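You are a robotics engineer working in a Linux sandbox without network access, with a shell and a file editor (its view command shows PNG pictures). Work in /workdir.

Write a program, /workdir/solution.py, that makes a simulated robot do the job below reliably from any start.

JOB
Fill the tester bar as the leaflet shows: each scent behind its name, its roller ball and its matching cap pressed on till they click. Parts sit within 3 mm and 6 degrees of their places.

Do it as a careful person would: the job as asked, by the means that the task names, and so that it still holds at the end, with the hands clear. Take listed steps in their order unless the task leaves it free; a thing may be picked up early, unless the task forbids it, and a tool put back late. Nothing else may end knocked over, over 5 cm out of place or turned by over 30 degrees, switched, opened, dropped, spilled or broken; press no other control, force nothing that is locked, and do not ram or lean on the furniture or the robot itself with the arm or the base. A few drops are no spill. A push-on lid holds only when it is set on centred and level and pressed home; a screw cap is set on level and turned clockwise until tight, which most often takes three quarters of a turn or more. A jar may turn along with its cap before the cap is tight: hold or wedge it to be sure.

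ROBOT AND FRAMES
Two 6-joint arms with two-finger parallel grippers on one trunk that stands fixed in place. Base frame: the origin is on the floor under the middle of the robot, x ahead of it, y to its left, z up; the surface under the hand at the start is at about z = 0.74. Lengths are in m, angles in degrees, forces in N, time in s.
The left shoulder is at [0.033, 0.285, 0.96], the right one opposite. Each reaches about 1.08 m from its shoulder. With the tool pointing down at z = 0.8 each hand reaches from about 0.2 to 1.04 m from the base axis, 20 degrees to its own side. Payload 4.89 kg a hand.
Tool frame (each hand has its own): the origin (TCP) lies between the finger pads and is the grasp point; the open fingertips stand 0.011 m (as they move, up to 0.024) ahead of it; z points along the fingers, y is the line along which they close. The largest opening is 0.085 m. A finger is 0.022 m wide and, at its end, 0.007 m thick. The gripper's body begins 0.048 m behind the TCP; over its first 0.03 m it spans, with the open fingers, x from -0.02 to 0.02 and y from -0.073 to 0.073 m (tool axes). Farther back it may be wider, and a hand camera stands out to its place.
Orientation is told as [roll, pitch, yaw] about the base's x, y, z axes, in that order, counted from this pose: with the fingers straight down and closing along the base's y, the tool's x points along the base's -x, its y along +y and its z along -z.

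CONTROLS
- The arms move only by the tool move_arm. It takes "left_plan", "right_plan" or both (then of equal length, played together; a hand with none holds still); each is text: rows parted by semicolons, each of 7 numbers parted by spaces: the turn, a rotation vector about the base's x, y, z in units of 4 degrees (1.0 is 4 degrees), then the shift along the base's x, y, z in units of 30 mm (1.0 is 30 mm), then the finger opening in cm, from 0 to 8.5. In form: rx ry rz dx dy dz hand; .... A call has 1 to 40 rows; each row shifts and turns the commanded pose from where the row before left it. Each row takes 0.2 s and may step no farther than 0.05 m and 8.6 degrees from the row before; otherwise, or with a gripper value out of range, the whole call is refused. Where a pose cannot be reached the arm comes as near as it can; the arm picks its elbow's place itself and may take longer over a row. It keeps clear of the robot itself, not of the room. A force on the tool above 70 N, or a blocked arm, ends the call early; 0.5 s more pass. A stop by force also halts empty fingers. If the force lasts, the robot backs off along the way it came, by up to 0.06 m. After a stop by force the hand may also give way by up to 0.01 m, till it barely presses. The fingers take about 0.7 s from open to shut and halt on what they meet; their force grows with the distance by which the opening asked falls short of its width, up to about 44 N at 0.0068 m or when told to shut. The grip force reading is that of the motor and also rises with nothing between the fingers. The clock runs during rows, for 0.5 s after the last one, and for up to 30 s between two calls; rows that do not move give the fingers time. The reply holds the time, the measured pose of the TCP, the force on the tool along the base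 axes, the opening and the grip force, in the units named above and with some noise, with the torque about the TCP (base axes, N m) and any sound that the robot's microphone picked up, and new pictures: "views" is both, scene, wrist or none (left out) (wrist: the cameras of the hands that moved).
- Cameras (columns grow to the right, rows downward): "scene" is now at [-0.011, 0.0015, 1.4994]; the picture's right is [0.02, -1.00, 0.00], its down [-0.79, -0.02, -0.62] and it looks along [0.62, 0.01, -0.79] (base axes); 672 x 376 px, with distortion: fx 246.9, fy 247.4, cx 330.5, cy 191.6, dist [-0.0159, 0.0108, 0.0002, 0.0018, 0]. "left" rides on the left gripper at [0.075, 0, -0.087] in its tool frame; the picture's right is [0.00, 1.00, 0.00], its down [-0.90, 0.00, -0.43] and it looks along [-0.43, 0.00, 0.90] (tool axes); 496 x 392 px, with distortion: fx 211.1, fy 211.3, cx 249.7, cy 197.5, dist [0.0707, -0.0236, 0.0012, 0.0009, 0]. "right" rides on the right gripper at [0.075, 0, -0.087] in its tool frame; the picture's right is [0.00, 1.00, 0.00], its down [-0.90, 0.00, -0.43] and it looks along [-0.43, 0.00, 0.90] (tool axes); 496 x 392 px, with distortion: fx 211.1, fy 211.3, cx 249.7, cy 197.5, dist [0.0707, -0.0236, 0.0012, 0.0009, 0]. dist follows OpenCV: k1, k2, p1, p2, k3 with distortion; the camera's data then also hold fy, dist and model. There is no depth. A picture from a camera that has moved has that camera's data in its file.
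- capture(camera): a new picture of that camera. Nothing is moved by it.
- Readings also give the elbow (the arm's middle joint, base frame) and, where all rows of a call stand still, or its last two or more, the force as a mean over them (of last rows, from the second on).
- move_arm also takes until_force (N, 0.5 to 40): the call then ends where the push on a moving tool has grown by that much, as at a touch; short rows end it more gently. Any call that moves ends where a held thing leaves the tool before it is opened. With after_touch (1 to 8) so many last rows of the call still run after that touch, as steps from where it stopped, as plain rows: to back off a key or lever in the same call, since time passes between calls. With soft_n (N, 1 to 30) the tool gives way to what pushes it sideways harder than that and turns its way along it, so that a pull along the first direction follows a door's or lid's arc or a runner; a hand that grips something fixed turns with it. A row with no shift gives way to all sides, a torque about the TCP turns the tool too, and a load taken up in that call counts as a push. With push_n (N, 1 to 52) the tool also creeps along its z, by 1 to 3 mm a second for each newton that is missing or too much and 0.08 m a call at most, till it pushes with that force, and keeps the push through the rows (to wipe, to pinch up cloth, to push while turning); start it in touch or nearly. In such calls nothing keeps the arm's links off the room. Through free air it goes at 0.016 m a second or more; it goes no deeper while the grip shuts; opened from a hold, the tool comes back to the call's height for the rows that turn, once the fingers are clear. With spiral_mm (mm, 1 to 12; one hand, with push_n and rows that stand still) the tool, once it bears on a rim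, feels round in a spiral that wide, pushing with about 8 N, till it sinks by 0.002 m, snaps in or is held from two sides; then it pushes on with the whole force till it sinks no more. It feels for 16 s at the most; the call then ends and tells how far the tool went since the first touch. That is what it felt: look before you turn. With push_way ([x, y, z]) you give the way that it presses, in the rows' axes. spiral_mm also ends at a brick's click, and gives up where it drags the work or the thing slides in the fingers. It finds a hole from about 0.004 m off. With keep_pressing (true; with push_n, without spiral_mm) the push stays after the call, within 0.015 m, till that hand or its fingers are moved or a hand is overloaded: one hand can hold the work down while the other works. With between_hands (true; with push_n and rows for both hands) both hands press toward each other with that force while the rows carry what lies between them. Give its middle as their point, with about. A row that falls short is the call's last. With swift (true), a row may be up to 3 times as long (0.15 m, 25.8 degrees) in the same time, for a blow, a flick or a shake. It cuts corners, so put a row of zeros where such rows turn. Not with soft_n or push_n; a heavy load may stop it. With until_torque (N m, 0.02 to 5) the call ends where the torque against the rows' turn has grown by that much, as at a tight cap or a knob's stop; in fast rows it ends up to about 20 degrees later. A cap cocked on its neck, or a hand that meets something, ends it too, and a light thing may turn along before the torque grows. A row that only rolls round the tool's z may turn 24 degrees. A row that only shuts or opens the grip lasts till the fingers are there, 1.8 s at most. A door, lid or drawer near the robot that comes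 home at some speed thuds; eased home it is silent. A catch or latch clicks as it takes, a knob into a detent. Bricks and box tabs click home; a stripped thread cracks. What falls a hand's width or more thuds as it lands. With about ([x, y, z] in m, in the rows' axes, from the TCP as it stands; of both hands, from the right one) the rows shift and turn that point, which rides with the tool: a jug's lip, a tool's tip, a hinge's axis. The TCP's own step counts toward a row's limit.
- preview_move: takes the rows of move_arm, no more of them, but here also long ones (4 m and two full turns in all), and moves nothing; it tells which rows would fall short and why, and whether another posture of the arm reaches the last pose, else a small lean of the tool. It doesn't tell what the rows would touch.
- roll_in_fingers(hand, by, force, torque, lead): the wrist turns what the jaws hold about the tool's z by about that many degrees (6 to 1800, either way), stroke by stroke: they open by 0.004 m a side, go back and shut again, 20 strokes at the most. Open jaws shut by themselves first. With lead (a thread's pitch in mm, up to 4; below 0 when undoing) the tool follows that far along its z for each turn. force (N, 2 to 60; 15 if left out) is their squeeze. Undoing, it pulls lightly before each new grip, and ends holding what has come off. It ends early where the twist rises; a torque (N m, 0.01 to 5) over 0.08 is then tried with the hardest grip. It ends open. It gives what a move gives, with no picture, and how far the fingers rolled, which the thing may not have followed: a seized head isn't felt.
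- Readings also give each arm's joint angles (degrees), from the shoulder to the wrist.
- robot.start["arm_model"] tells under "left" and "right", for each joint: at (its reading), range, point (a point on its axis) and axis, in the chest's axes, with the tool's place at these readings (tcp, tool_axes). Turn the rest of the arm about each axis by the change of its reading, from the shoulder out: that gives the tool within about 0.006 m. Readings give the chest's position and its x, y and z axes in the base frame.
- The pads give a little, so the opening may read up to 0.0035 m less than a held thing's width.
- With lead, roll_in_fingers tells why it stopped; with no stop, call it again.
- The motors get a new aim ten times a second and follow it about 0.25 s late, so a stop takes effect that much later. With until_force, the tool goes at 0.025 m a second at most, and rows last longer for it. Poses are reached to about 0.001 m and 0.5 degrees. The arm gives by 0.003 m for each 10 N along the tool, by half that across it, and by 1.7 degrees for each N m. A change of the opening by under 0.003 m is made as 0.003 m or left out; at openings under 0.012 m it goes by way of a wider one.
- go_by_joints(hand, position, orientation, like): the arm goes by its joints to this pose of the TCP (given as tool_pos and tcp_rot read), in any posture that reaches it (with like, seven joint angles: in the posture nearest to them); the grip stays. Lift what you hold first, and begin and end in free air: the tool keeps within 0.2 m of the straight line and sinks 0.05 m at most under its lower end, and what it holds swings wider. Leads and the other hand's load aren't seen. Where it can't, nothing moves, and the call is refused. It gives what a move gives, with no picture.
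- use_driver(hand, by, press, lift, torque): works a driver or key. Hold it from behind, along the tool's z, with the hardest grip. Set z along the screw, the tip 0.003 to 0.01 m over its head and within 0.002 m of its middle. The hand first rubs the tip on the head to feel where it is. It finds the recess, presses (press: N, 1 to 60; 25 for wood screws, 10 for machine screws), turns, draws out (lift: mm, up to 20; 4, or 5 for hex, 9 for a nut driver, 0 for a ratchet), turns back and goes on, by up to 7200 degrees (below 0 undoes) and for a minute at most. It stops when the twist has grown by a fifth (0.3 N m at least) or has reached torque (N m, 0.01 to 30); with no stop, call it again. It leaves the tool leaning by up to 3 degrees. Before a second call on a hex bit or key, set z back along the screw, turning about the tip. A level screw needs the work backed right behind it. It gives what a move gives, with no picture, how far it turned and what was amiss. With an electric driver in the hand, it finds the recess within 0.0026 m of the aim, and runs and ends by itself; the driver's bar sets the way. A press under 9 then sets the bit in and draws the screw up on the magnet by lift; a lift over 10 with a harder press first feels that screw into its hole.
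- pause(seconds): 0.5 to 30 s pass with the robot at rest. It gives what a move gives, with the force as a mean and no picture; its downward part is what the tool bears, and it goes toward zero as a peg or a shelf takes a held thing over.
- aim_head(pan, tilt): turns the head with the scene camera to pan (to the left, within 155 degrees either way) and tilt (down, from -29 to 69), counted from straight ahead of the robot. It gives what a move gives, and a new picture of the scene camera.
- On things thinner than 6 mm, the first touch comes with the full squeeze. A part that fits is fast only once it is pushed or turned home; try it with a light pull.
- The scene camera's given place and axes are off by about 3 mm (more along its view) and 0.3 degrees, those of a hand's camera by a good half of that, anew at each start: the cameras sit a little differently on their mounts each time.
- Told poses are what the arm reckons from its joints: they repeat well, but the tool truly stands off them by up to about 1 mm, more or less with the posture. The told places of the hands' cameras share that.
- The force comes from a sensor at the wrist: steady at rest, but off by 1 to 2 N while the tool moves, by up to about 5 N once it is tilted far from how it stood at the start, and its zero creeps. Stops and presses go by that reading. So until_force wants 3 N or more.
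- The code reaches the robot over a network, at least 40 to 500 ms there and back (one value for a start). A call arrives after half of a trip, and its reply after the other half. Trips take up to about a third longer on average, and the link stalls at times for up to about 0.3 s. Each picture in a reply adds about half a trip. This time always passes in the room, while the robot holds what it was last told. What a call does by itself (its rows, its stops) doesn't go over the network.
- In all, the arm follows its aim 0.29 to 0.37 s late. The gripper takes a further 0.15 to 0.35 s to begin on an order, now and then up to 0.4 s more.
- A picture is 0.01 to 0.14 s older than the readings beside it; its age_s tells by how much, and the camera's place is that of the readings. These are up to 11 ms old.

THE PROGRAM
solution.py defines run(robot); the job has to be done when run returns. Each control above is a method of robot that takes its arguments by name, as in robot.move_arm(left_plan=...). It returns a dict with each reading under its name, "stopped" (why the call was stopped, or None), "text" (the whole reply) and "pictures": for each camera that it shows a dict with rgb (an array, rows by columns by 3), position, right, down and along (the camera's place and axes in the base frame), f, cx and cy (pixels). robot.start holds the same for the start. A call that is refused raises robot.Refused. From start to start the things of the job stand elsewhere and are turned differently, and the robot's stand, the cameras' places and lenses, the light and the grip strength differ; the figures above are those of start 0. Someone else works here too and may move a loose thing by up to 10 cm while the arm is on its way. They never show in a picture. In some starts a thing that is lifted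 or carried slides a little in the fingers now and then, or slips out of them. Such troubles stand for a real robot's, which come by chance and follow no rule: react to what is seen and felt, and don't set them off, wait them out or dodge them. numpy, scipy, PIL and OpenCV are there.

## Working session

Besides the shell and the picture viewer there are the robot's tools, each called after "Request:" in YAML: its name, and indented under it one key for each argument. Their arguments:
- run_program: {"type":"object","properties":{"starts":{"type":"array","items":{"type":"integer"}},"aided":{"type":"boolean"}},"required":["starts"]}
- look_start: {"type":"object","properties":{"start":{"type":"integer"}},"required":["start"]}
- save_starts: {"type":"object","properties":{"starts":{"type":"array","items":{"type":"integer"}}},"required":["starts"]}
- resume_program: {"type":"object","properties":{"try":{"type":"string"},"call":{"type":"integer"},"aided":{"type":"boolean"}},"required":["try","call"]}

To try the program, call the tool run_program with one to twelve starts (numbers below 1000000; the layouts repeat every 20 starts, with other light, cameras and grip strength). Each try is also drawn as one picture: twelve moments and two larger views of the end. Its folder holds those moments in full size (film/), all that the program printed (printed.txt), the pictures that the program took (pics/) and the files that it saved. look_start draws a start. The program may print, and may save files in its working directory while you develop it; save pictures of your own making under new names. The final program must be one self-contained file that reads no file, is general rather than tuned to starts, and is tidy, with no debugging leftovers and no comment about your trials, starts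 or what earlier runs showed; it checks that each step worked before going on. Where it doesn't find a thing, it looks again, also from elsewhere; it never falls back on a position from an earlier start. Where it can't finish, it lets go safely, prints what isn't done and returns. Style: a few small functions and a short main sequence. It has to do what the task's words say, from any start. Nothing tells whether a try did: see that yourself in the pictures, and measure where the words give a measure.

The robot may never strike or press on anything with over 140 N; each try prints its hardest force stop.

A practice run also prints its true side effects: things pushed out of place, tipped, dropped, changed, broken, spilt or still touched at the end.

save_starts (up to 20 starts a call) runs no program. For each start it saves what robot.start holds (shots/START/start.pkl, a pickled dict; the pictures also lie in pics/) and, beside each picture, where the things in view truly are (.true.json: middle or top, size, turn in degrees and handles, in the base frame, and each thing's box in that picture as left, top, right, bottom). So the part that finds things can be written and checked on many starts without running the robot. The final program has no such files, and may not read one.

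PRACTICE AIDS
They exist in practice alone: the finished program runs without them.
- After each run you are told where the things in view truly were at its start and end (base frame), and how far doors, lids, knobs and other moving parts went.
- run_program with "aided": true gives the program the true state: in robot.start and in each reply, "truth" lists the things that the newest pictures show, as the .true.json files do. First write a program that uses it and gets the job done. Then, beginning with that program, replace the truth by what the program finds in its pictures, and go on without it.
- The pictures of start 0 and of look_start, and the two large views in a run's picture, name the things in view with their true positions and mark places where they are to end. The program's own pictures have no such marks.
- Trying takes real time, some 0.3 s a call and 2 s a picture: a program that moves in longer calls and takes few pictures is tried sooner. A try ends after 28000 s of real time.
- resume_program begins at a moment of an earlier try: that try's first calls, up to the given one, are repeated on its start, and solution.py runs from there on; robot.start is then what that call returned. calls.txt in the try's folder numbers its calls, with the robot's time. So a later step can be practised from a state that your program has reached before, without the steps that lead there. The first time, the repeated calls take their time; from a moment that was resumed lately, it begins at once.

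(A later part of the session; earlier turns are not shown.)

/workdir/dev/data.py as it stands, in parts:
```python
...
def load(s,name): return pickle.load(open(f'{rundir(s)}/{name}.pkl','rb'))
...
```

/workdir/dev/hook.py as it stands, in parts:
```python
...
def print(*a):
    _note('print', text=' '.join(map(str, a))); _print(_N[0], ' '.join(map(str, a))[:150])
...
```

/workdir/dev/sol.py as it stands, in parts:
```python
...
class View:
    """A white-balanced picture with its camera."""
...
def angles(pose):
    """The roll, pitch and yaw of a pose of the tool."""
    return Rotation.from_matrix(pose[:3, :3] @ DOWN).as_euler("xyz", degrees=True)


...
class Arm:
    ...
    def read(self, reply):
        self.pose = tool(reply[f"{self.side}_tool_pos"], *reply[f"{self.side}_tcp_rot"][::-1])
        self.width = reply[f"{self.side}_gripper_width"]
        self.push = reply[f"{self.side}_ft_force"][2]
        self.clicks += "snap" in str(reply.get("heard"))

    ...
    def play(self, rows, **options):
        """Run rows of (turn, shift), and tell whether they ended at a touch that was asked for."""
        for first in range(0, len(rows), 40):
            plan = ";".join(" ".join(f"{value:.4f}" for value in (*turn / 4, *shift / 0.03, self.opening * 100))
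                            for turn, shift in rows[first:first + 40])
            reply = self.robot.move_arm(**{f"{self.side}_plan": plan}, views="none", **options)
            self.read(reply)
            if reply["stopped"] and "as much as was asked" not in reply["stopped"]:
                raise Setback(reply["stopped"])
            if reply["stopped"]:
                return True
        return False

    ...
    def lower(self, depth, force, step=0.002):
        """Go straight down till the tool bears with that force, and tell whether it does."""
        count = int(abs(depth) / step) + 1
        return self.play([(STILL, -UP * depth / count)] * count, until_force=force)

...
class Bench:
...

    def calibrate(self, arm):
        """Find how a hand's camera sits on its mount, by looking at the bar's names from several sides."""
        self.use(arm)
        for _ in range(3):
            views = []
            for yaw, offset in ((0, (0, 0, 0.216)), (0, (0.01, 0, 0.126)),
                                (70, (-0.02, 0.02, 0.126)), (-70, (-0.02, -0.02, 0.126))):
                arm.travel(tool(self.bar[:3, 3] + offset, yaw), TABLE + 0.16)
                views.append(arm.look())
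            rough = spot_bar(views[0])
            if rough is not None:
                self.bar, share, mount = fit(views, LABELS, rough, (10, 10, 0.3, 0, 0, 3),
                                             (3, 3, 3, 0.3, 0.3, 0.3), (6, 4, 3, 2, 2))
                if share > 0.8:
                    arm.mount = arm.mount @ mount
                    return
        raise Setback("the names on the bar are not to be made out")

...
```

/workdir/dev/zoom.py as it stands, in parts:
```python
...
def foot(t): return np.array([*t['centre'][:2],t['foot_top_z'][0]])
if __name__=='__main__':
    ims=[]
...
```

View /tmp/a.png

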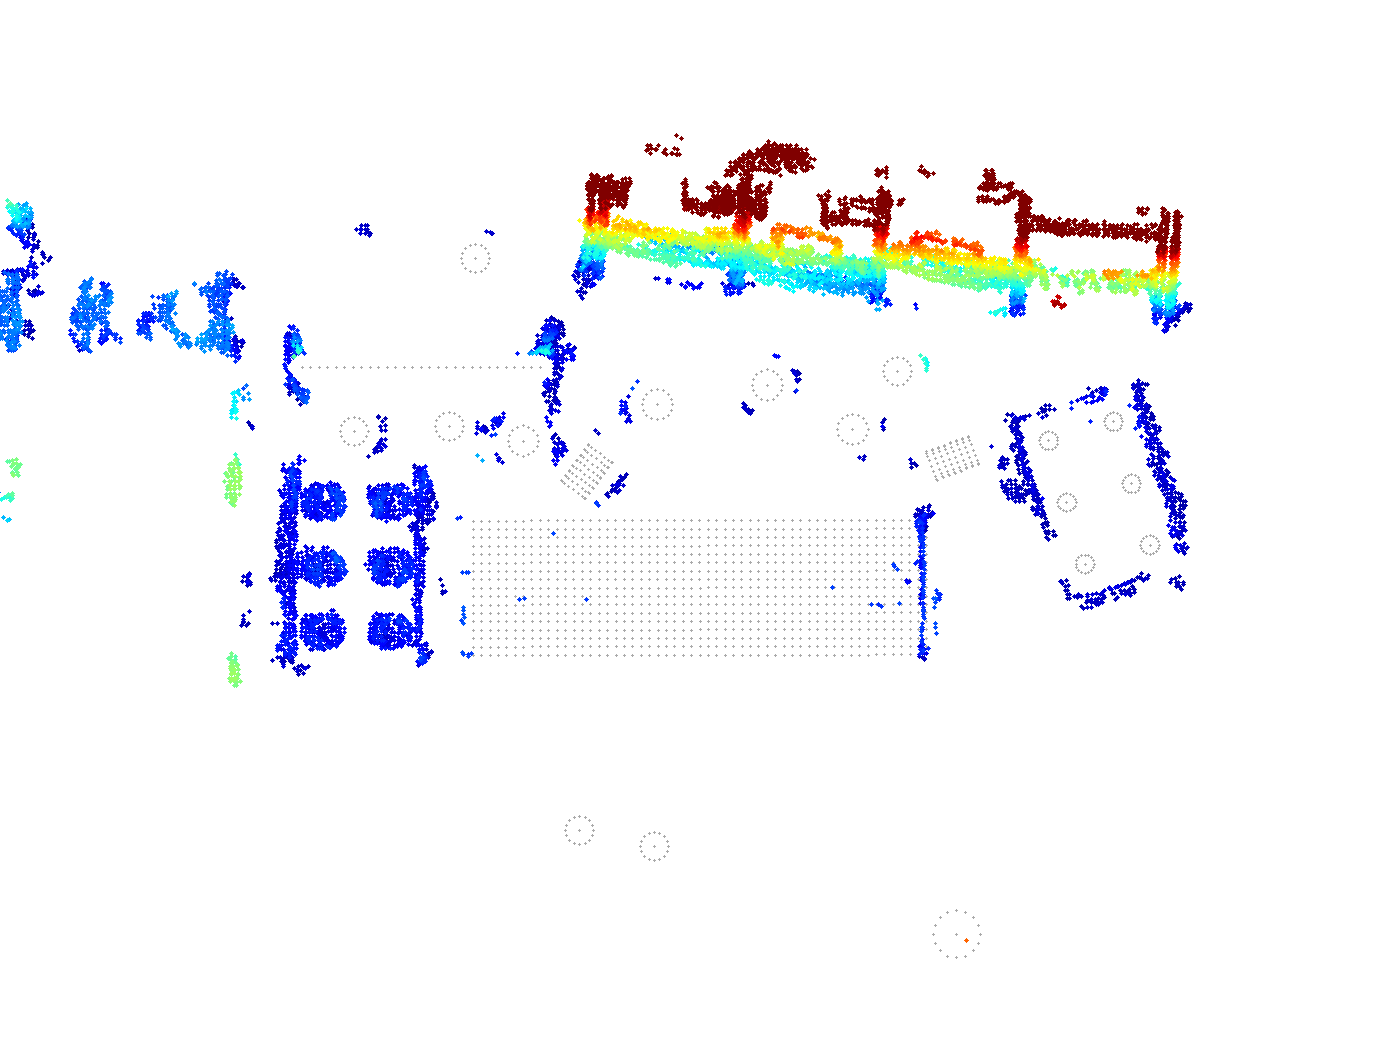

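Request:
run_program:
  starts: [40,41,42,43,44,45]
  aided: true

```text
start 40: the program ran to its end; ended at 1589 s after 1108 calls; force stops 0; side effects: tb pink cap on the floor; picture: runs/009_start40/film.png
truly, at the start (base frame, m): tester bar middle [0.55, -0.015, 0.757], turned -90.0 degrees; peony tester bottle middle [0.428, -0.066, 0.773], turned 170.0 degrees; rose tester bottle middle [0.695, 0.025, 0.773], turned -100.0 degrees; fern tester bottle middle [0.626, 0.289, 0.773], turned 59.0 degrees; lilac tester bottle middle [0.343, 0.166, 0.773], turned 29.0 degrees; lagoon tester bottle middle [0.804, 0.212, 0.773], turned 34.0 degrees; honey tester bottle middle [0.424, -0.017, 0.773], turned -121.0 degrees; blotter cup middle [0.725, -0.273, 0.784], turned -141.0 degrees; header card middle [0.717, 0.172, 0.809], turned -86.0 degrees; roller ball middle [0.629, -0.251, 0.757], turned -67.0 degrees; tester cap middle [0.712, -0.037, 0.751], turned -18.0 degrees; roller ball middle [0.648, -0.295, 0.757], turned -67.0 degrees; tester cap middle [0.651, 0.025, 0.756], turned -87.0 degrees; roller ball middle [0.587, -0.268, 0.757], turned -67.0 degrees; tester cap middle [0.646, 0.14, 0.751], turned -129.0 degrees; roller ball middle [0.606, -0.313, 0.757], turned -67.0 degrees
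truly, at the end (base frame, m): tester bar middle [0.55, -0.015, 0.757], turned -90.0 degrees; peony tester bottle middle [0.547, 0.117, 0.783], turned -130.0 degrees; rose tester bottle middle [0.546, 0.073, 0.783], turned -39.0 degrees; fern tester bottle middle [0.546, 0.03, 0.783], turned 60.0 degrees; lilac tester bottle middle [0.546, -0.015, 0.783], turned 104.0 degrees; lagoon tester bottle middle [0.546, -0.059, 0.783], turned -116.0 degrees; honey tester bottle middle [0.546, -0.103, 0.783], turned 163.0 degrees; blotter cup middle [0.552, -0.148, 0.795], turned 144.0 degrees; header card middle [0.584, 0.008, 0.815], turned -90.0 degrees; tester cap middle [0.546, 0.073, 0.822], turned -149.0 degrees; tester cap middle [0.546, 0.03, 0.822], turned 117.0 degrees; tester cap middle [0.546, -0.015, 0.822], turned 103.0 degrees; roller ball middle [0.547, 0.117, 0.82], turned -82.0 degrees; tester cap middle [0.546, -0.059, 0.822], turned 167.0 degrees; tester cap middle [0.546, -0.103, 0.822], turned -115.0 degrees; clear cover middle [0.585, 0.397, 0.777], turned 0.0 degrees
585 peony cap: the left arm falls short
820 peony cap: it is not where it was
900 peony cap: it is not where it was
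978 peony cap: it is not where it was
1108 Not done: peony cap

start 41: the program ran to its end; ended at 1343 s after 834 calls; force stops 0; side effects: none; picture: runs/009_start41/film.png
truly, at the start (base frame, m): tester bar middle [0.548, -0.071, 0.757], turned -91.0 degrees; peony tester bottle middle [0.729, -0.068, 0.773], turned -91.0 degrees; rose tester bottle middle [0.771, -0.004, 0.773], turned 103.0 degrees; fern tester bottle middle [0.439, -0.032, 0.773], turned -78.0 degrees; lilac tester bottle middle [0.54, 0.193, 0.777], turned -77.0 degrees; lagoon tester bottle middle [0.428, -0.134, 0.773], turned -157.0 degrees; honey tester bottle middle [0.424, 0.094, 0.773], turned 44.0 degrees; blotter cup middle [0.356, -0.135, 0.784], turned 119.0 degrees; header card middle [0.751, 0.143, 0.809], turned -104.0 degrees; roller ball middle [0.636, -0.279, 0.757], turned -64.0 degrees; tester cap middle [0.633, -0.157, 0.751], turned -127.0 degrees; roller ball middle [0.656, -0.323, 0.757], turned -64.0 degrees; tester cap middle [0.654, -0.048, 0.756], turned -61.0 degrees; roller ball middle [0.594, -0.299, 0.757], turned -64.0 degrees; tester cap middle [0.655, 0.097, 0.756], turned -97.0 degrees; roller ball middle [0.615, -0.343, 0.757], turned -64.0 degrees
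truly, at the end (base frame, m): tester bar middle [0.548, -0.071, 0.757], turned -91.0 degrees; peony tester bottle middle [0.547, 0.061, 0.783], turned -47.0 degrees; rose tester bottle middle [0.546, 0.017, 0.783], turned 175.0 degrees; fern tester bottle middle [0.545, -0.027, 0.783], turned -4.0 degrees; lilac tester bottle middle [0.544, -0.071, 0.783], turned -33.0 degrees; lagoon tester bottle middle [0.543, -0.115, 0.783], turned -83.0 degrees; honey tester bottle middle [0.542, -0.159, 0.783], turned 118.0 degrees; blotter cup middle [0.547, -0.205, 0.795], turned 42.0 degrees; header card middle [0.584, -0.051, 0.815], turned -91.0 degrees; tester cap middle [0.547, 0.061, 0.822], turned -105.0 degrees; tester cap middle [0.546, 0.017, 0.822], turned 42.0 degrees; tester cap middle [0.545, -0.027, 0.822], turned -53.0 degrees; tester cap middle [0.544, -0.071, 0.822], turned 54.0 degrees; tester cap middle [0.543, -0.115, 0.822], turned -90.0 degrees; tester cap middle [0.542, -0.159, 0.822], turned -77.0 degrees; rose box middle [0.565, 0.575, 0.777], turned -90.0 degrees
517 lilac cap: the fingers did not get it
834 The tester bar is filled.

start 42: the program ran to its end; ended at 1165 s after 821 calls; force stops 0; side effects: none; picture: runs/009_start42/film.png
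truly, at the start (base frame, m): tester bar middle [0.582, -0.17, 0.757], turned -91.0 degrees; peony tester bottle middle [0.709, -0.048, 0.773], turned 0.0 degrees; rose tester bottle middle [0.469, -0.133, 0.773], turned 133.0 degrees; fern tester bottle middle [0.713, 0.088, 0.773], turned 180.0 degrees; lilac tester bottle middle [0.39, -0.025, 0.773], turned -13.0 degrees; lagoon tester bottle middle [0.505, 0.057, 0.773], turned 178.0 degrees; honey tester bottle middle [0.494, 0.148, 0.773], turned 166.0 degrees; blotter cup middle [0.753, -0.219, 0.784], turned -82.0 degrees; header card middle [0.768, 0.034, 0.809], turned -86.0 degrees; roller ball middle [0.626, -0.428, 0.757], turned -105.0 degrees; tester cap middle [0.671, -0.242, 0.756], turned -93.0 degrees; roller ball middle [0.614, -0.474, 0.757], turned -105.0 degrees; tester cap middle [0.708, -0.146, 0.756], turned -122.0 degrees; roller ball middle [0.582, -0.416, 0.757], turned -105.0 degrees; tester cap middle [0.708, -0.004, 0.751], turned -140.0 degrees; roller ball middle [0.569, -0.463, 0.757], turned -105.0 degrees
truly, at the end (base frame, m): tester bar middle [0.582, -0.17, 0.757], turned -91.0 degrees; peony tester bottle middle [0.582, -0.038, 0.783], turned 0.0 degrees; rose tester bottle middle [0.58, -0.082, 0.783], turned -153.0 degrees; fern tester bottle middle [0.579, -0.126, 0.783], turned -106.0 degrees; lilac tester bottle middle [0.579, -0.17, 0.783], turned 60.0 degrees; lagoon tester bottle middle [0.577, -0.214, 0.783], turned -108.0 degrees; honey tester bottle middle [0.577, -0.258, 0.783], turned -165.0 degrees; blotter cup middle [0.581, -0.303, 0.795], turned -98.0 degrees; header card middle [0.621, -0.148, 0.815], turned -91.0 degrees; tester cap middle [0.582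, -0.038, 0.822], turned -5.0 degrees; tester cap middle [0.58, -0.082, 0.822], turned -123.0 degrees; tester cap middle [0.579, -0.126, 0.822], turned -104.0 degrees; tester cap middle [0.579, -0.17, 0.822], turned -60.0 degrees; tester cap middle [0.577, -0.214, 0.822], turned 14.0 degrees; roller ball middle [0.579, -0.126, 0.82], turned -47.0 degrees; tester cap middle [0.577, -0.258, 0.822], turned -94.0 degrees
616 fern cap: it is out of reach
821 The tester bar is filled.

start 43: the program ran to its end; ended at 1758 s after 1189 calls; force stops 0; side effects: none; picture: runs/009_start43/film.png
truly, at the start (base frame, m): tester bar middle [0.596, -0.029, 0.757], turned -90.0 degrees; peony tester bottle middle [0.433, 0.138, 0.773], turned 27.0 degrees; rose tester bottle middle [0.445, 0.028, 0.773], turned -139.0 degrees; fern tester bottle middle [0.708, 0.156, 0.773], turned 44.0 degrees; lilac tester bottle middle [0.501, -0.064, 0.773], turned 125.0 degrees; lagoon tester bottle middle [0.797, 0.015, 0.773], turned -154.0 degrees; honey tester bottle middle [0.864, 0.134, 0.773], turned -17.0 degrees; blotter cup middle [0.561, -0.403, 0.784], turned 54.0 degrees; header card middle [0.769, 0.201, 0.809], turned -93.0 degrees; roller ball middle [0.66, -0.24, 0.757], turned -83.0 degrees; tester cap middle [0.712, -0.099, 0.756], turned -76.0 degrees; roller ball middle [0.666, -0.288, 0.757], turned -83.0 degrees; tester cap middle [0.724, 0.017, 0.756], turned -113.0 degrees; roller ball middle [0.614, -0.246, 0.757], turned -83.0 degrees; tester cap middle [0.68, 0.102, 0.751], turned 176.0 degrees; roller ball middle [0.62, -0.294, 0.757], turned -83.0 degrees
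truly, at the end (base frame, m): tester bar middle [0.597, -0.029, 0.757], turned -90.0 degrees; peony tester bottle middle [0.593, 0.103, 0.783], turned 26.0 degrees; rose tester bottle middle [0.592, 0.059, 0.783], turned 85.0 degrees; fern tester bottle middle [0.593, 0.015, 0.783], turned 105.0 degrees; lilac tester bottle middle [0.593, -0.029, 0.783], turned -98.0 degrees; lagoon tester bottle middle [0.593, -0.073, 0.783], turned -49.0 degrees; honey tester bottle middle [0.593, -0.117, 0.783], turned 133.0 degrees; blotter cup middle [0.599, -0.163, 0.795], turned -20.0 degrees; header card middle [0.635, -0.007, 0.815], turned -90.0 degrees; tester cap middle [0.593, 0.103, 0.822], turned 165.0 degrees; tester cap middle [0.592, 0.059, 0.822], turned -161.0 degrees; tester cap middle [0.593, 0.015, 0.822], turned 81.0 degrees; tester cap middle [0.593, -0.029, 0.822], turned 79.0 degrees; tester cap middle [0.593, -0.073, 0.822], turned -172.0 degrees; tester cap middle [0.593, -0.117, 0.822], turned 94.0 degrees; rose box middle [0.615, 0.625, 0.777], turned -90.0 degrees
515 rose cap: the fingers did not get it
842 blotter cup: it is not where it was
919 blotter cup: it is not where it was
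1019 header card: it is not where it was
1091 header card: it is not where it was
1189 The tester bar is filled.

start 44: the program ran to its end; ended at 1369 s after 754 calls; force stops 0; side effects: none; picture: runs/009_start44/film.png
truly, at the start (base frame, m): tester bar middle [0.592, -0.017, 0.757], turned -88.0 degrees; peony tester bottle middle [0.459, 0.049, 0.773], turned -53.0 degrees; rose tester bottle middle [0.451, 0.161, 0.773], turned 121.0 degrees; fern tester bottle middle [0.451, 0.211, 0.773], turned 43.0 degrees; lilac tester bottle middle [0.497, -0.071, 0.773], turned -156.0 degrees; lagoon tester bottle middle [0.759, 0.03, 0.773], turned -1.0 degrees; honey tester bottle middle [0.413, 0.106, 0.773], turned 40.0 degrees; blotter cup middle [0.773, -0.092, 0.784], turned 133.0 degrees; header card middle [0.795, 0.168, 0.809], turned -108.0 degrees; roller ball middle [0.74, -0.237, 0.757], turned -69.0 degrees; tester cap middle [0.689, -0.115, 0.756], turned -112.0 degrees; roller ball middle [0.757, -0.282, 0.757], turned -69.0 degrees; tester cap middle [0.698, -0.001, 0.756], turned -92.0 degrees; roller ball middle [0.697, -0.253, 0.757], turned -69.0 degrees; tester cap middle [0.685, 0.125, 0.751], turned 178.0 degrees; roller ball middle [0.714, -0.298, 0.757], turned -69.0 degrees
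truly, at the end (base frame, m): tester bar middle [0.592, -0.016, 0.757], turned -88.0 degrees; peony tester bottle middle [0.583, 0.115, 0.783], turned -51.0 degrees; rose tester bottle middle [0.585, 0.071, 0.783], turned -11.0 degrees; fern tester bottle middle [0.587, 0.027, 0.783], turned -30.0 degrees; lilac tester bottle middle [0.588, -0.017, 0.783], turned -167.0 degrees; lagoon tester bottle middle [0.59, -0.06, 0.783], turned -102.0 degrees; honey tester bottle middle [0.592, -0.104, 0.783], turned -33.0 degrees; blotter cup middle [0.599, -0.151, 0.795], turned -14.0 degrees; header card middle [0.63, 0.008, 0.815], turned -88.0 degrees; tester cap middle [0.583, 0.115, 0.822], turned -171.0 degrees; tester cap middle [0.585, 0.071, 0.822], turned -120.0 degrees; tester cap middle [0.587, 0.027, 0.822], turned 97.0 degrees; tester cap middle [0.588, -0.017, 0.822], turned 75.0 degrees; tester cap middle [0.59, -0.06, 0.822], turned -173.0 degrees; tester cap middle [0.592, -0.104, 0.822], turned 158.0 degrees; rose box middle [0.615, 0.625, 0.777], turned -90.0 degrees
754 The tester bar is filled.

start 45: the program ran to its end; ended at 1737 s after 1026 calls; force stops 0; side effects: none; picture: runs/009_start45/film.png
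truly, at the start (base frame, m): tester bar middle [0.6, 0.035, 0.757], turned -90.0 degrees; peony tester bottle middle [0.497, 0.139, 0.773], turned 63.0 degrees; rose tester bottle middle [0.744, 0.05, 0.773], turned 82.0 degrees; fern tester bottle middle [0.601, 0.339, 0.773], turned 172.0 degrees; lilac tester bottle middle [0.467, 0.046, 0.773], turned 159.0 degrees; lagoon tester bottle middle [0.399, 0.226, 0.773], turned -179.0 degrees; honey tester bottle middle [0.508, 0.048, 0.773], turned 74.0 degrees; blotter cup middle [0.596, -0.338, 0.784], turned 178.0 degrees; header card middle [0.764, 0.22, 0.809], turned -92.0 degrees; roller ball middle [0.741, -0.188, 0.757], turned -93.0 degrees; tester cap middle [0.757, 0.003, 0.756], turned -71.0 degrees; roller ball middle [0.739, -0.236, 0.757], turned -93.0 degrees; tester cap middle [0.69, 0.059, 0.751], turned -124.0 degrees; roller ball middle [0.695, -0.186, 0.757], turned -93.0 degrees; tester cap middle [0.696, 0.168, 0.756], turned -69.0 degrees; roller ball middle [0.693, -0.234, 0.757], turned -93.0 degrees
truly, at the end (base frame, m): tester bar middle [0.6, 0.035, 0.757], turned -90.0 degrees; peony tester bottle middle [0.596, 0.167, 0.783], turned 63.0 degrees; rose tester bottle middle [0.596, 0.123, 0.783], turned 7.0 degrees; fern tester bottle middle [0.596, 0.079, 0.783], turned 21.0 degrees; lilac tester bottle middle [0.596, 0.035, 0.783], turned 127.0 degrees; lagoon tester bottle middle [0.596, -0.009, 0.783], turned -103.0 degrees; honey tester bottle middle [0.596, -0.053, 0.783], turned 15.0 degrees; blotter cup middle [0.602, -0.099, 0.795], turned -60.0 degrees; header card middle [0.636, 0.057, 0.815], turned -90.0 degrees; tester cap middle [0.596, 0.167, 0.822], turned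 169.0 degrees; tester cap middle [0.596, 0.123, 0.822], turned 101.0 degrees; tester cap middle [0.596, 0.079, 0.822], turned -98.0 degrees; tester cap middle [0.596, 0.035, 0.822], turned 117.0 degrees; tester cap middle [0.596, -0.009, 0.822], turned 76.0 degrees; tester cap middle [0.596, -0.053, 0.822], turned -93.0 degrees; clear cover middle [0.635, 0.447, 0.777], turned 0.0 degrees
244 fern bottle: it did not go in
1026 The tester bar is filled.
```

```bash
cd /workdir/dev
cat > lg.py <<'E'
import pickle,glob,json,sys,cv2,numpy as np
from sol import *
np.set_printoptions(suppress=True,linewidth=200,precision=4)
def rd(s,run='*'): return sorted(glob.glob(f'/workdir/runs/{run}_start{s}'))[-1]
def log(s,run='*'): return pickle.load(open(rd(s,run)+'/log.pkl','rb'))
def things(d):
    t=d.get('truth') or []; return t['things'] if isinstance(t,dict) else t
def pic(s,n,run='*'):
    f=glob.glob(f'{rd(s,run)}/pics/{n:03d}_*.json')[0];p=json.load(open(f));p['rgb']=cv2.imread(f[:-4]+'png')[...,::-1];p['side']=f.split('_')[-1][:-5];p['file']=f[:-4]+'png';return p
def mounts(L): return {e['side']:e['mount'] for e in L if e['tag']=='calibrate'}
def view(s,n,L,run='*'):
    p=pic(s,n,run);return View(p,mounts(L)[p['side']])
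def calls(L): return {e['call']:e for e in L if e['tag']=='call'}
def nearest(d,name,p):
    c=[t for t in things(d) if name in t['name']]
    return min(c,key=lambda t:norm(np.subtract(t['centre'],p))) if c else None
def key(name): return 'roller' if 'roller' in name else 'cap' if 'cap' in name else name.split()[0]+' tester' if 'bottle' in name else name
def show(s,a,b,name=None,run='*'):
    for e in log(s,run):
        if a<=e['call']<=b:
            if e['tag']=='call':
                d=e['d'];sd=e['side'];o=f"{e['call']} {e['name'][:3]} {sd[0]}"
                if sd+'_tool_pos' in d:
                    p=d[sd+'_tool_pos'];o+=f" t{d['time_s']:.0f} {p} {d[sd+'_tcp_rot']} F{d[sd+'_ft_force']} w{d[sd+'_gripper_width']}"
                    if 'until_force' in e['args']: o+=' uf%g'%e['args']['until_force']
                    if d['stopped']: o+=' TOUCH' if 'as much as' in d['stopped'] else ' STOP '+d['stopped'][:150]
                    if d.get('heard'): o+=' HEARD '+str(d['heard'])
                    t=name and nearest(d,name,p)
                    if t: o+=f" | {t['centre']} y{t['yaw']:.0f} t{t['tilt']}"
                print(o)
            else: print('   *',e['tag'],{k:(v[:3,3].round(4).tolist()+(angles(v).round().tolist() if k in('grasp','release') else v[:3,2].round(2).tolist()) if getattr(v,'shape',0)==(4,4) else np.round(v,4).tolist() if k in('gaps','shade') else v) for k,v in e.items() if k not in('tag','call','cpu','clutter','parts','d','mount','first')})
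if __name__=='__main__':
    a=sys.argv;show(int(a[1]),int(a[2]),int(a[3]),a[4] if len(a)>4 else None)
E
python3 lg.py 40 555 592 cap
```

```text
555 mov l t845 [0.3306, -0.2442, 0.9549] [0.0, -0.2, 0.3] F[0.1, 0.1, 0.2] w0.032 | [0.329, -0.244, 0.94] y7 t90
556 mov l t847 [0.3309, -0.2441, 0.796] [-0.1, -0.2, -0.2] F[0.2, 0.2, 0.5] w0.032 | [0.329, -0.244, 0.781] y10 t90
557 mov l t851 [0.3309, -0.2441, 0.7656] [0.0, -0.1, -0.2] F[0.1, 0.3, 0.8] w0.032 uf5 TOUCH | [0.329, -0.244, 0.751] y6 t90
558 mov l t853 [0.3309, -0.244, 0.7656] [0.0, -0.1, -0.1] F[0.0, 0.5, 0.5] w0.0452 | [0.331, -0.244, 0.751] y0 t90
559 mov l t855 [0.3305, -0.2437, 0.9552] [-0.1, -0.1, -0.1] F[-0.6, 0.3, 0.1] w0.0452 | [0.331, -0.244, 0.751] y0 t90
560 mov l t858 [0.3314, -0.1699, 0.955] [-0.2, 0.0, -90.3] F[-0.5, -0.2, 0.8] w0.0452 | [0.331, -0.244, 0.751] y0 t90
561 mov l t859 [0.3303, -0.1687, 0.8811] [0.3, 0.1, -89.8] F[-0.1, 0.1, 0.6] w0.0452 | [0.331, -0.244, 0.751] y0 t90
562 mov l t860 [0.3302, -0.1687, 0.8811] [0.3, 0.0, -89.8] F[-0.2, 0.3, 0.7] w0.085 | [0.331, -0.244, 0.751] y0 t90
563 cap l
564 mov l t862 [0.3305, -0.1695, 0.955] [0.3, 0.0, -89.8] F[-0.2, 0.4, 0.3] w0.085 | [0.331, -0.244, 0.751] y0 t90
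565 mov l t867 [0.3306, -0.3185, 0.9543] [0.1, 0.0, 90.2] F[-0.1, 0.5, 0.5] w0.085 | [0.331, -0.244, 0.751] y0 t90
566 mov l t868 [0.3307, -0.3192, 0.8815] [0.0, 0.1, 90.0] F[-0.3, 0.0, 0.1] w0.085 | [0.331, -0.244, 0.751] y0 t90
567 mov l t870 [0.3306, -0.3191, 0.8813] [0.0, 0.1, 90.0] F[-0.5, 0.0, 0.6] w0.085 | [0.331, -0.244, 0.751] y0 t90
568 cap l
   * refit {'ok': np.True_, 'part': 'peony cap', 'pose': [0.3331, -0.2278, 0.7508, -0.01, -1.0, 0.0], 'n': 2}
   * end_shade {'part': 'peony cap', 'shade': 0.6840999722480774}
   * end_shade {'part': 'peony cap', 'shade': 0.30649998784065247}
   * plan {'part': 'peony cap', 'side': 'left', 'grasp': [0.3331, -0.2257, 0.766, 0.0, 50.0, 90.0], 'release': [0.3156, -0.2444, 0.7741, -0.0, -40.0, 0.0], 'width': 0.0216, 'gaps': [0.0663, 0.1614]}
569 mov l t871 [0.3303, -0.3193, 0.9549] [0.0, 0.1, 90.0] F[-0.1, 0.2, 0.1] w0.085 | [0.331, -0.244, 0.751] y0 t90
570 mov l t873 [0.3329, -0.2252, 0.9551] [-0.5, 50.0, 89.2] F[0.2, -0.4, 2.7] w0.085 | [0.331, -0.244, 0.751] y0 t90
571 mov l t874 [0.333, -0.2256, 0.9547] [-0.3, 50.0, 89.3] F[0.1, -0.2, 2.7] w0.085 | [0.331, -0.244, 0.751] y0 t90
572 cap l
   * refit {'ok': np.True_, 'part': 'peony cap', 'pose': [0.3338, -0.2604, 0.7508, -0.01, 1.0, -0.0], 'n': 1}
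573 mov l t876 [0.3337, -0.2264, 0.9548] [-0.3, 50.0, 90.5] F[-0.1, 0.1, 3.1] w0.0343 | [0.331, -0.244, 0.751] y0 t90
574 mov l t878 [0.3332, -0.2268, 0.8211] [0.5, 49.9, 90.5] F[-0.1, 0.2, 3.3] w0.0343 | [0.331, -0.244, 0.751] y0 t90
575 cap l
   * refit {'ok': np.True_, 'part': 'peony cap', 'pose': [0.3328, -0.2601, 0.7508, -0.0, 1.0, -0.0], 'n': 2}
576 mov l t879 [0.333, -0.2253, 0.8111] [-0.3, 50.4, 89.9] F[-0.1, 0.3, 3.3] w0.0343 | [0.331, -0.244, 0.751] y0 t90
577 mov l t880 [0.3328, -0.2253, 0.811] [-0.3, 50.4, 89.9] F[0.1, 0.4, 3.3] w0.0343 | [0.331, -0.244, 0.751] y0 t90
578 mov l t881 [0.3329, -0.2263, 0.8109] [-0.3, 50.4, 89.9] F[-0.1, 0.3, 3.0] w0.0343 | [0.331, -0.244, 0.751] y0 t90
579 mov l t882 [0.3329, -0.2262, 0.8109] [-0.3, 50.4, 89.9] F[-0.2, 0.4, 3.1] w0.0343 | [0.331, -0.244, 0.751] y0 t90
580 mov l t885 [0.3327, -0.2261, 0.7662] [-0.2, 50.3, 89.9] F[0.0, 0.5, 3.4] w0.0343 uf8 | [0.331, -0.244, 0.751] y0 t90
581 mov l t887 [0.3328, -0.2261, 0.7661] [-0.2, 50.3, 89.9] F[-0.1, 0.2, 3.3] w0.0211 | [0.332, -0.244, 0.751] y-1 t90
   * pick {'part': 'peony cap', 'held': [0.0099, 0.0, 0.036, -0.64, -0.0, -0.77]}
582 mov l t889 [0.3329, -0.2265, 0.9556] [-0.2, 50.3, 90.0] F[0.0, 0.4, 2.4] w0.0211 | [0.332, -0.244, 0.94] y-2 t90
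583 mov l t893 [0.3187, -0.2405, 0.9558] [0.0, -17.5, 22.5] F[-0.5, 1.1, -0.1] w0.0211 | [0.324, -0.238, 0.932] y-143 t22
584 mov l t894 [0.3187, -0.2404, 0.9557] [0.0, -17.5, 22.5] F[-0.6, 1.2, 0.1] w0.0211 | [0.324, -0.238, 0.932] y-143 t22
585 mov l t895 [0.3187, -0.2404, 0.9557] [0.0, -17.5, 22.5] F[-0.5, 1.1, -0.4] w0.0211 | [0.325, -0.238, 0.932] y-143 t22
   * print {'text': 'peony cap: the left arm falls short'}
586 mov l t896 [0.3188, -0.2404, 0.9543] [0.0, -17.5, 22.5] F[-0.3, 1.1, 0.1] w0.0211 uf5 | [0.325, -0.238, 0.931] y-143 t22
587 mov l t898 [0.3188, -0.2404, 0.9544] [0.0, -17.5, 22.5] F[-0.3, 1.2, 0.0] w0.0211 uf5 | [0.324, -0.238, 0.931] y-143 t22
588 mov l t899 [0.3188, -0.2404, 0.9544] [0.0, -17.5, 22.5] F[-0.4, 1.1, 0.3] w0.0331 HEARD thud | [0.167, -0.356, 0.649] y5 t117
589 mov l t902 [0.3634, 0.3108, 0.9997] [-0.3, 0.0, 0.0] F[-0.4, 0.0, 0.4] w0.0331 HEARD thud, thud | [0.546, 0.073, 0.822] y-149 t0
590 cap l
591 mov l t904 [0.3919, 0.341, 1.0009] [-0.1, 0.1, 0.1] F[-0.2, -0.3, 0.2] w0.0331 | [0.546, 0.073, 0.822] y-149 t0
592 mov l t905 [0.3914, 0.3393, 0.9995] [0.5, 0.1, 0.1] F[-0.1, 0.1, 0.6] w0.0331 | [0.546, 0.073, 0.822] y-149 t0
```

```bash
cd /workdir/dev; python3 lg.py 41 503 518 cap; echo; python3 lg.py 43 500 516 cap; echo; python3 lg.py 42 606 617 cap
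```

```text
503 mov r t812 [0.5463, -0.0254, 0.9554] [0.5, 0.1, -76.5] F[-0.1, -1.3, 0.6] w0.0 | [0.545, -0.027, 0.822] y-53 t0
504 mov r t814 [0.6922, -0.1627, 0.9551] [-0.3, 0.2, -90.0] F[0.5, -1.4, 1.6] w0.0 | [0.633, -0.157, 0.751] y-127 t90
505 mov r t816 [0.6922, -0.1629, 0.955] [-0.2, 0.1, -90.0] F[0.4, -1.5, 1.2] w0.0851 | [0.633, -0.157, 0.751] y-127 t90
506 cap r
   * refit {'ok': np.True_, 'part': 'lilac cap', 'pose': [0.691, -0.2216, 0.7407, 0.0, 0.0, 1.0], 'n': 1}
507 mov r t820 [0.6914, -0.2215, 0.9546] [0.1, 0.0, -0.1] F[0.3, -1.5, 1.4] w0.035 | [0.633, -0.157, 0.751] y-127 t90
508 mov r t821 [0.6908, -0.2214, 0.8351] [0.1, 0.0, -0.1] F[-0.1, -1.6, 2.0] w0.035 | [0.633, -0.157, 0.751] y-127 t90
509 cap r
   * refit {'ok': np.True_, 'part': 'lilac cap', 'pose': [0.6909, -0.2219, 0.7407, 0.0, 0.0, 1.0], 'n': 2}
510 mov r t823 [0.6908, -0.2225, 0.8245] [0.1, -0.1, -0.1] F[0.3, -1.7, 1.9] w0.035 | [0.633, -0.157, 0.751] y-127 t90
511 mov r t824 [0.6908, -0.2225, 0.8246] [0.1, -0.1, -0.1] F[0.4, -1.7, 1.9] w0.035 | [0.633, -0.157, 0.751] y-127 t90
512 mov r t825 [0.6906, -0.2213, 0.8247] [0.1, -0.1, -0.1] F[0.2, -1.7, 1.9] w0.035 | [0.633, -0.157, 0.751] y-127 t90
513 mov r t826 [0.6918, -0.2224, 0.8247] [0.1, -0.1, -0.1] F[-0.7, -0.8, 1.8] w0.035 | [0.633, -0.157, 0.751] y-127 t90
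514 mov r t827 [0.6907, -0.2212, 0.8246] [0.1, -0.1, -0.1] F[-0.2, -1.7, 1.9] w0.035 | [0.633, -0.157, 0.751] y-127 t90
515 mov r t828 [0.6907, -0.2224, 0.8248] [0.1, -0.1, -0.1] F[0.0, -1.6, 1.6] w0.035 | [0.633, -0.157, 0.751] y-127 t90
516 mov r t831 [0.6907, -0.2223, 0.7787] [0.1, -0.1, -0.1] F[-0.1, -1.8, 1.8] w0.035 uf8 | [0.633, -0.157, 0.751] y-127 t90
517 mov r t833 [0.6906, -0.2223, 0.7787] [0.1, -0.1, 0.4] F[-0.1, -1.9, 2.2] w0.0 | [0.633, -0.157, 0.751] y-127 t90
   * print {'text': 'lilac cap: the fingers did not get it'}
518 mov r t835 [0.691, -0.2223, 0.9553] [0.1, -0.1, 0.4] F[-0.1, -1.5, 1.0] w0.0 | [0.633, -0.157, 0.751] y-127 t90

500 mov r t783 [0.5932, 0.1031, 0.8628] [0.1, 0.1, -74.2] F[0.6, -1.2, 6.1] w0.0 | [0.593, 0.103, 0.823] y165 t0
501 mov r t784 [0.5935, 0.1037, 0.8625] [0.2, 0.1, -74.2] F[0.0, -1.3, 11.8] w0.0 | [0.593, 0.104, 0.823] y165 t1
502 mov r t786 [0.5933, 0.1036, 0.8613] [0.3, 0.1, -74.2] F[0.8, -0.7, 15.2] w0.0 HEARD snap | [0.593, 0.103, 0.822] y165 t1
   * press {'part': 'peony cap', 'push': 15.2}
   * fit_in {'part': 'peony cap'}
   * plan {'part': 'rose cap', 'side': 'left', 'grasp': [0.7185, 0.0111, 0.7815, 0.0, 24.0, -135.0], 'release': [0.5949, 0.0515, 0.8476, 0.0, 24.0, -74.0], 'width': 0.0216, 'gaps': [-0.0005, 0.021]}
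503 mov r t788 [0.5926, 0.1031, 0.9471] [0.0, 0.0, -74.2] F[0.4, 0.4, -1.0] w0.0 | [0.593, 0.103, 0.822] y165 t0
504 mov r t789 [0.5929, 0.1033, 0.9546] [0.0, 0.0, -74.2] F[0.7, 0.1, -0.5] w0.0 | [0.593, 0.103, 0.822] y165 t0
505 mov r t793 [0.4507, -0.4995, 1.0507] [0.4, 0.1, 0.0] F[-0.1, 0.1, -1.0] w0.0 | [0.724, 0.017, 0.756] y-113 t0
506 mov r t794 [0.4502, -0.4995, 1.0502] [-0.2, -0.1, -0.1] F[1.0, 0.4, -0.9] w0.0 | [0.724, 0.017, 0.756] y-113 t0
507 mov l t798 [0.6766, 0.0533, 0.9546] [24.2, 0.2, -45.0] F[-0.3, 1.1, 0.1] w0.0 | [0.593, 0.103, 0.822] y165 t0
508 mov l t800 [0.6766, 0.0534, 0.9545] [24.2, 0.1, -44.9] F[0.1, 1.0, 0.2] w0.0851 | [0.593, 0.103, 0.822] y165 t0
509 cap l
   * refit {'ok': np.True_, 'part': 'rose cap', 'pose': [0.7244, 0.0163, 0.74, 0.0, 0.0, 1.0], 'n': 1}
510 mov l t804 [0.7179, 0.0099, 0.9552] [-0.2, 23.9, -134.9] F[0.1, 0.5, 0.0] w0.035 | [0.724, 0.017, 0.756] y-113 t0
511 mov l t806 [0.7192, 0.0115, 0.8361] [-0.2, 24.0, -135.3] F[0.2, 0.7, 0.8] w0.035 | [0.724, 0.017, 0.756] y-113 t0
512 cap l
   * refit {'ok': np.True_, 'part': 'rose cap', 'pose': [0.7244, 0.0158, 0.74, 0.0, 0.0, 1.0], 'n': 2}
513 mov l t807 [0.719, 0.0102, 0.8271] [-0.1, 24.0, -135.3] F[0.3, 1.1, 0.1] w0.035 | [0.724, 0.017, 0.756] y-113 t0
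514 mov l t811 [0.7189, 0.0104, 0.7809] [0.1, 24.2, -134.9] F[0.3, 0.0, 0.8] w0.035 uf8 | [0.684, 0.068, 0.756] y-116 t0
515 mov l t812 [0.7188, 0.0103, 0.7809] [0.1, 24.2, -134.9] F[0.2, 0.0, 0.9] w0.0 | [0.684, 0.068, 0.756] y-116 t0
   * print {'text': 'rose cap: the fingers did not get it'}
516 mov l t814 [0.7182, 0.01, 0.9549] [0.1, 24.1, -134.9] F[0.4, 0.5, 0.3] w0.0 | [0.593, 0.103, 0.822] y165 t0

606 mov l t870 [0.36, -0.2654, 0.7677] [0.1, 29.8, 89.8] F[2.6, 0.0, -0.1] w0.0343 | [0.362, -0.276, 0.751] y0 t90
607 mov l t872 [0.3599, -0.2651, 0.9555] [0.1, 29.8, 89.8] F[2.2, 0.4, -0.4] w0.0343 | [0.362, -0.276, 0.751] y0 t90
608 mov l t878 [0.3598, -0.2012, 0.9551] [-0.1, 0.0, -90.1] F[0.3, -0.1, -0.5] w0.0343 | [0.362, -0.276, 0.751] y0 t90
609 mov l t879 [0.3603, -0.1993, 0.8812] [-0.1, 0.1, -90.0] F[0.4, 0.3, -0.5] w0.0343 | [0.362, -0.276, 0.751] y0 t90
610 mov l t881 [0.3602, -0.1995, 0.8811] [-0.1, 0.1, -90.0] F[0.2, 0.4, -0.5] w0.0853 | [0.362, -0.276, 0.751] y0 t90
611 cap l
612 mov l t882 [0.3606, -0.1994, 0.9552] [-0.1, 0.1, -90.0] F[0.5, -0.3, -1.4] w0.0853 | [0.362, -0.276, 0.751] y0 t90
613 mov l t887 [0.3605, -0.3518, 0.9546] [0.4, -0.3, 90.3] F[0.1, 1.0, -0.7] w0.0853 | [0.362, -0.276, 0.751] y0 t90
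614 mov l t888 [0.3599, -0.3499, 0.8818] [-0.4, 0.3, 89.7] F[-0.2, -0.2, -0.4] w0.0853 | [0.362, -0.276, 0.751] y0 t90
615 mov l t889 [0.3599, -0.3498, 0.8817] [-0.4, 0.3, 89.7] F[-0.2, -0.3, -0.6] w0.0853 | [0.362, -0.276, 0.751] y0 t90
616 cap l
   * refit {'ok': np.True_, 'part': 'fern cap', 'pose': [0.3615, -0.2605, 0.7508, 0.0, -1.0, 0.0], 'n': 2}
   * end_shade {'part': 'fern cap', 'shade': 0.20389999449253082}
   * end_shade {'part': 'fern cap', 'shade': 0.7555999755859375}
   * print {'text': 'fern cap: it is out of reach'}
617 mov l t890 [0.3604, -0.3497, 0.9545] [-0.4, 0.3, 89.7] F[0.5, 0.2, -1.3] w0.0853 | [0.362, -0.276, 0.751] y0 t90
```

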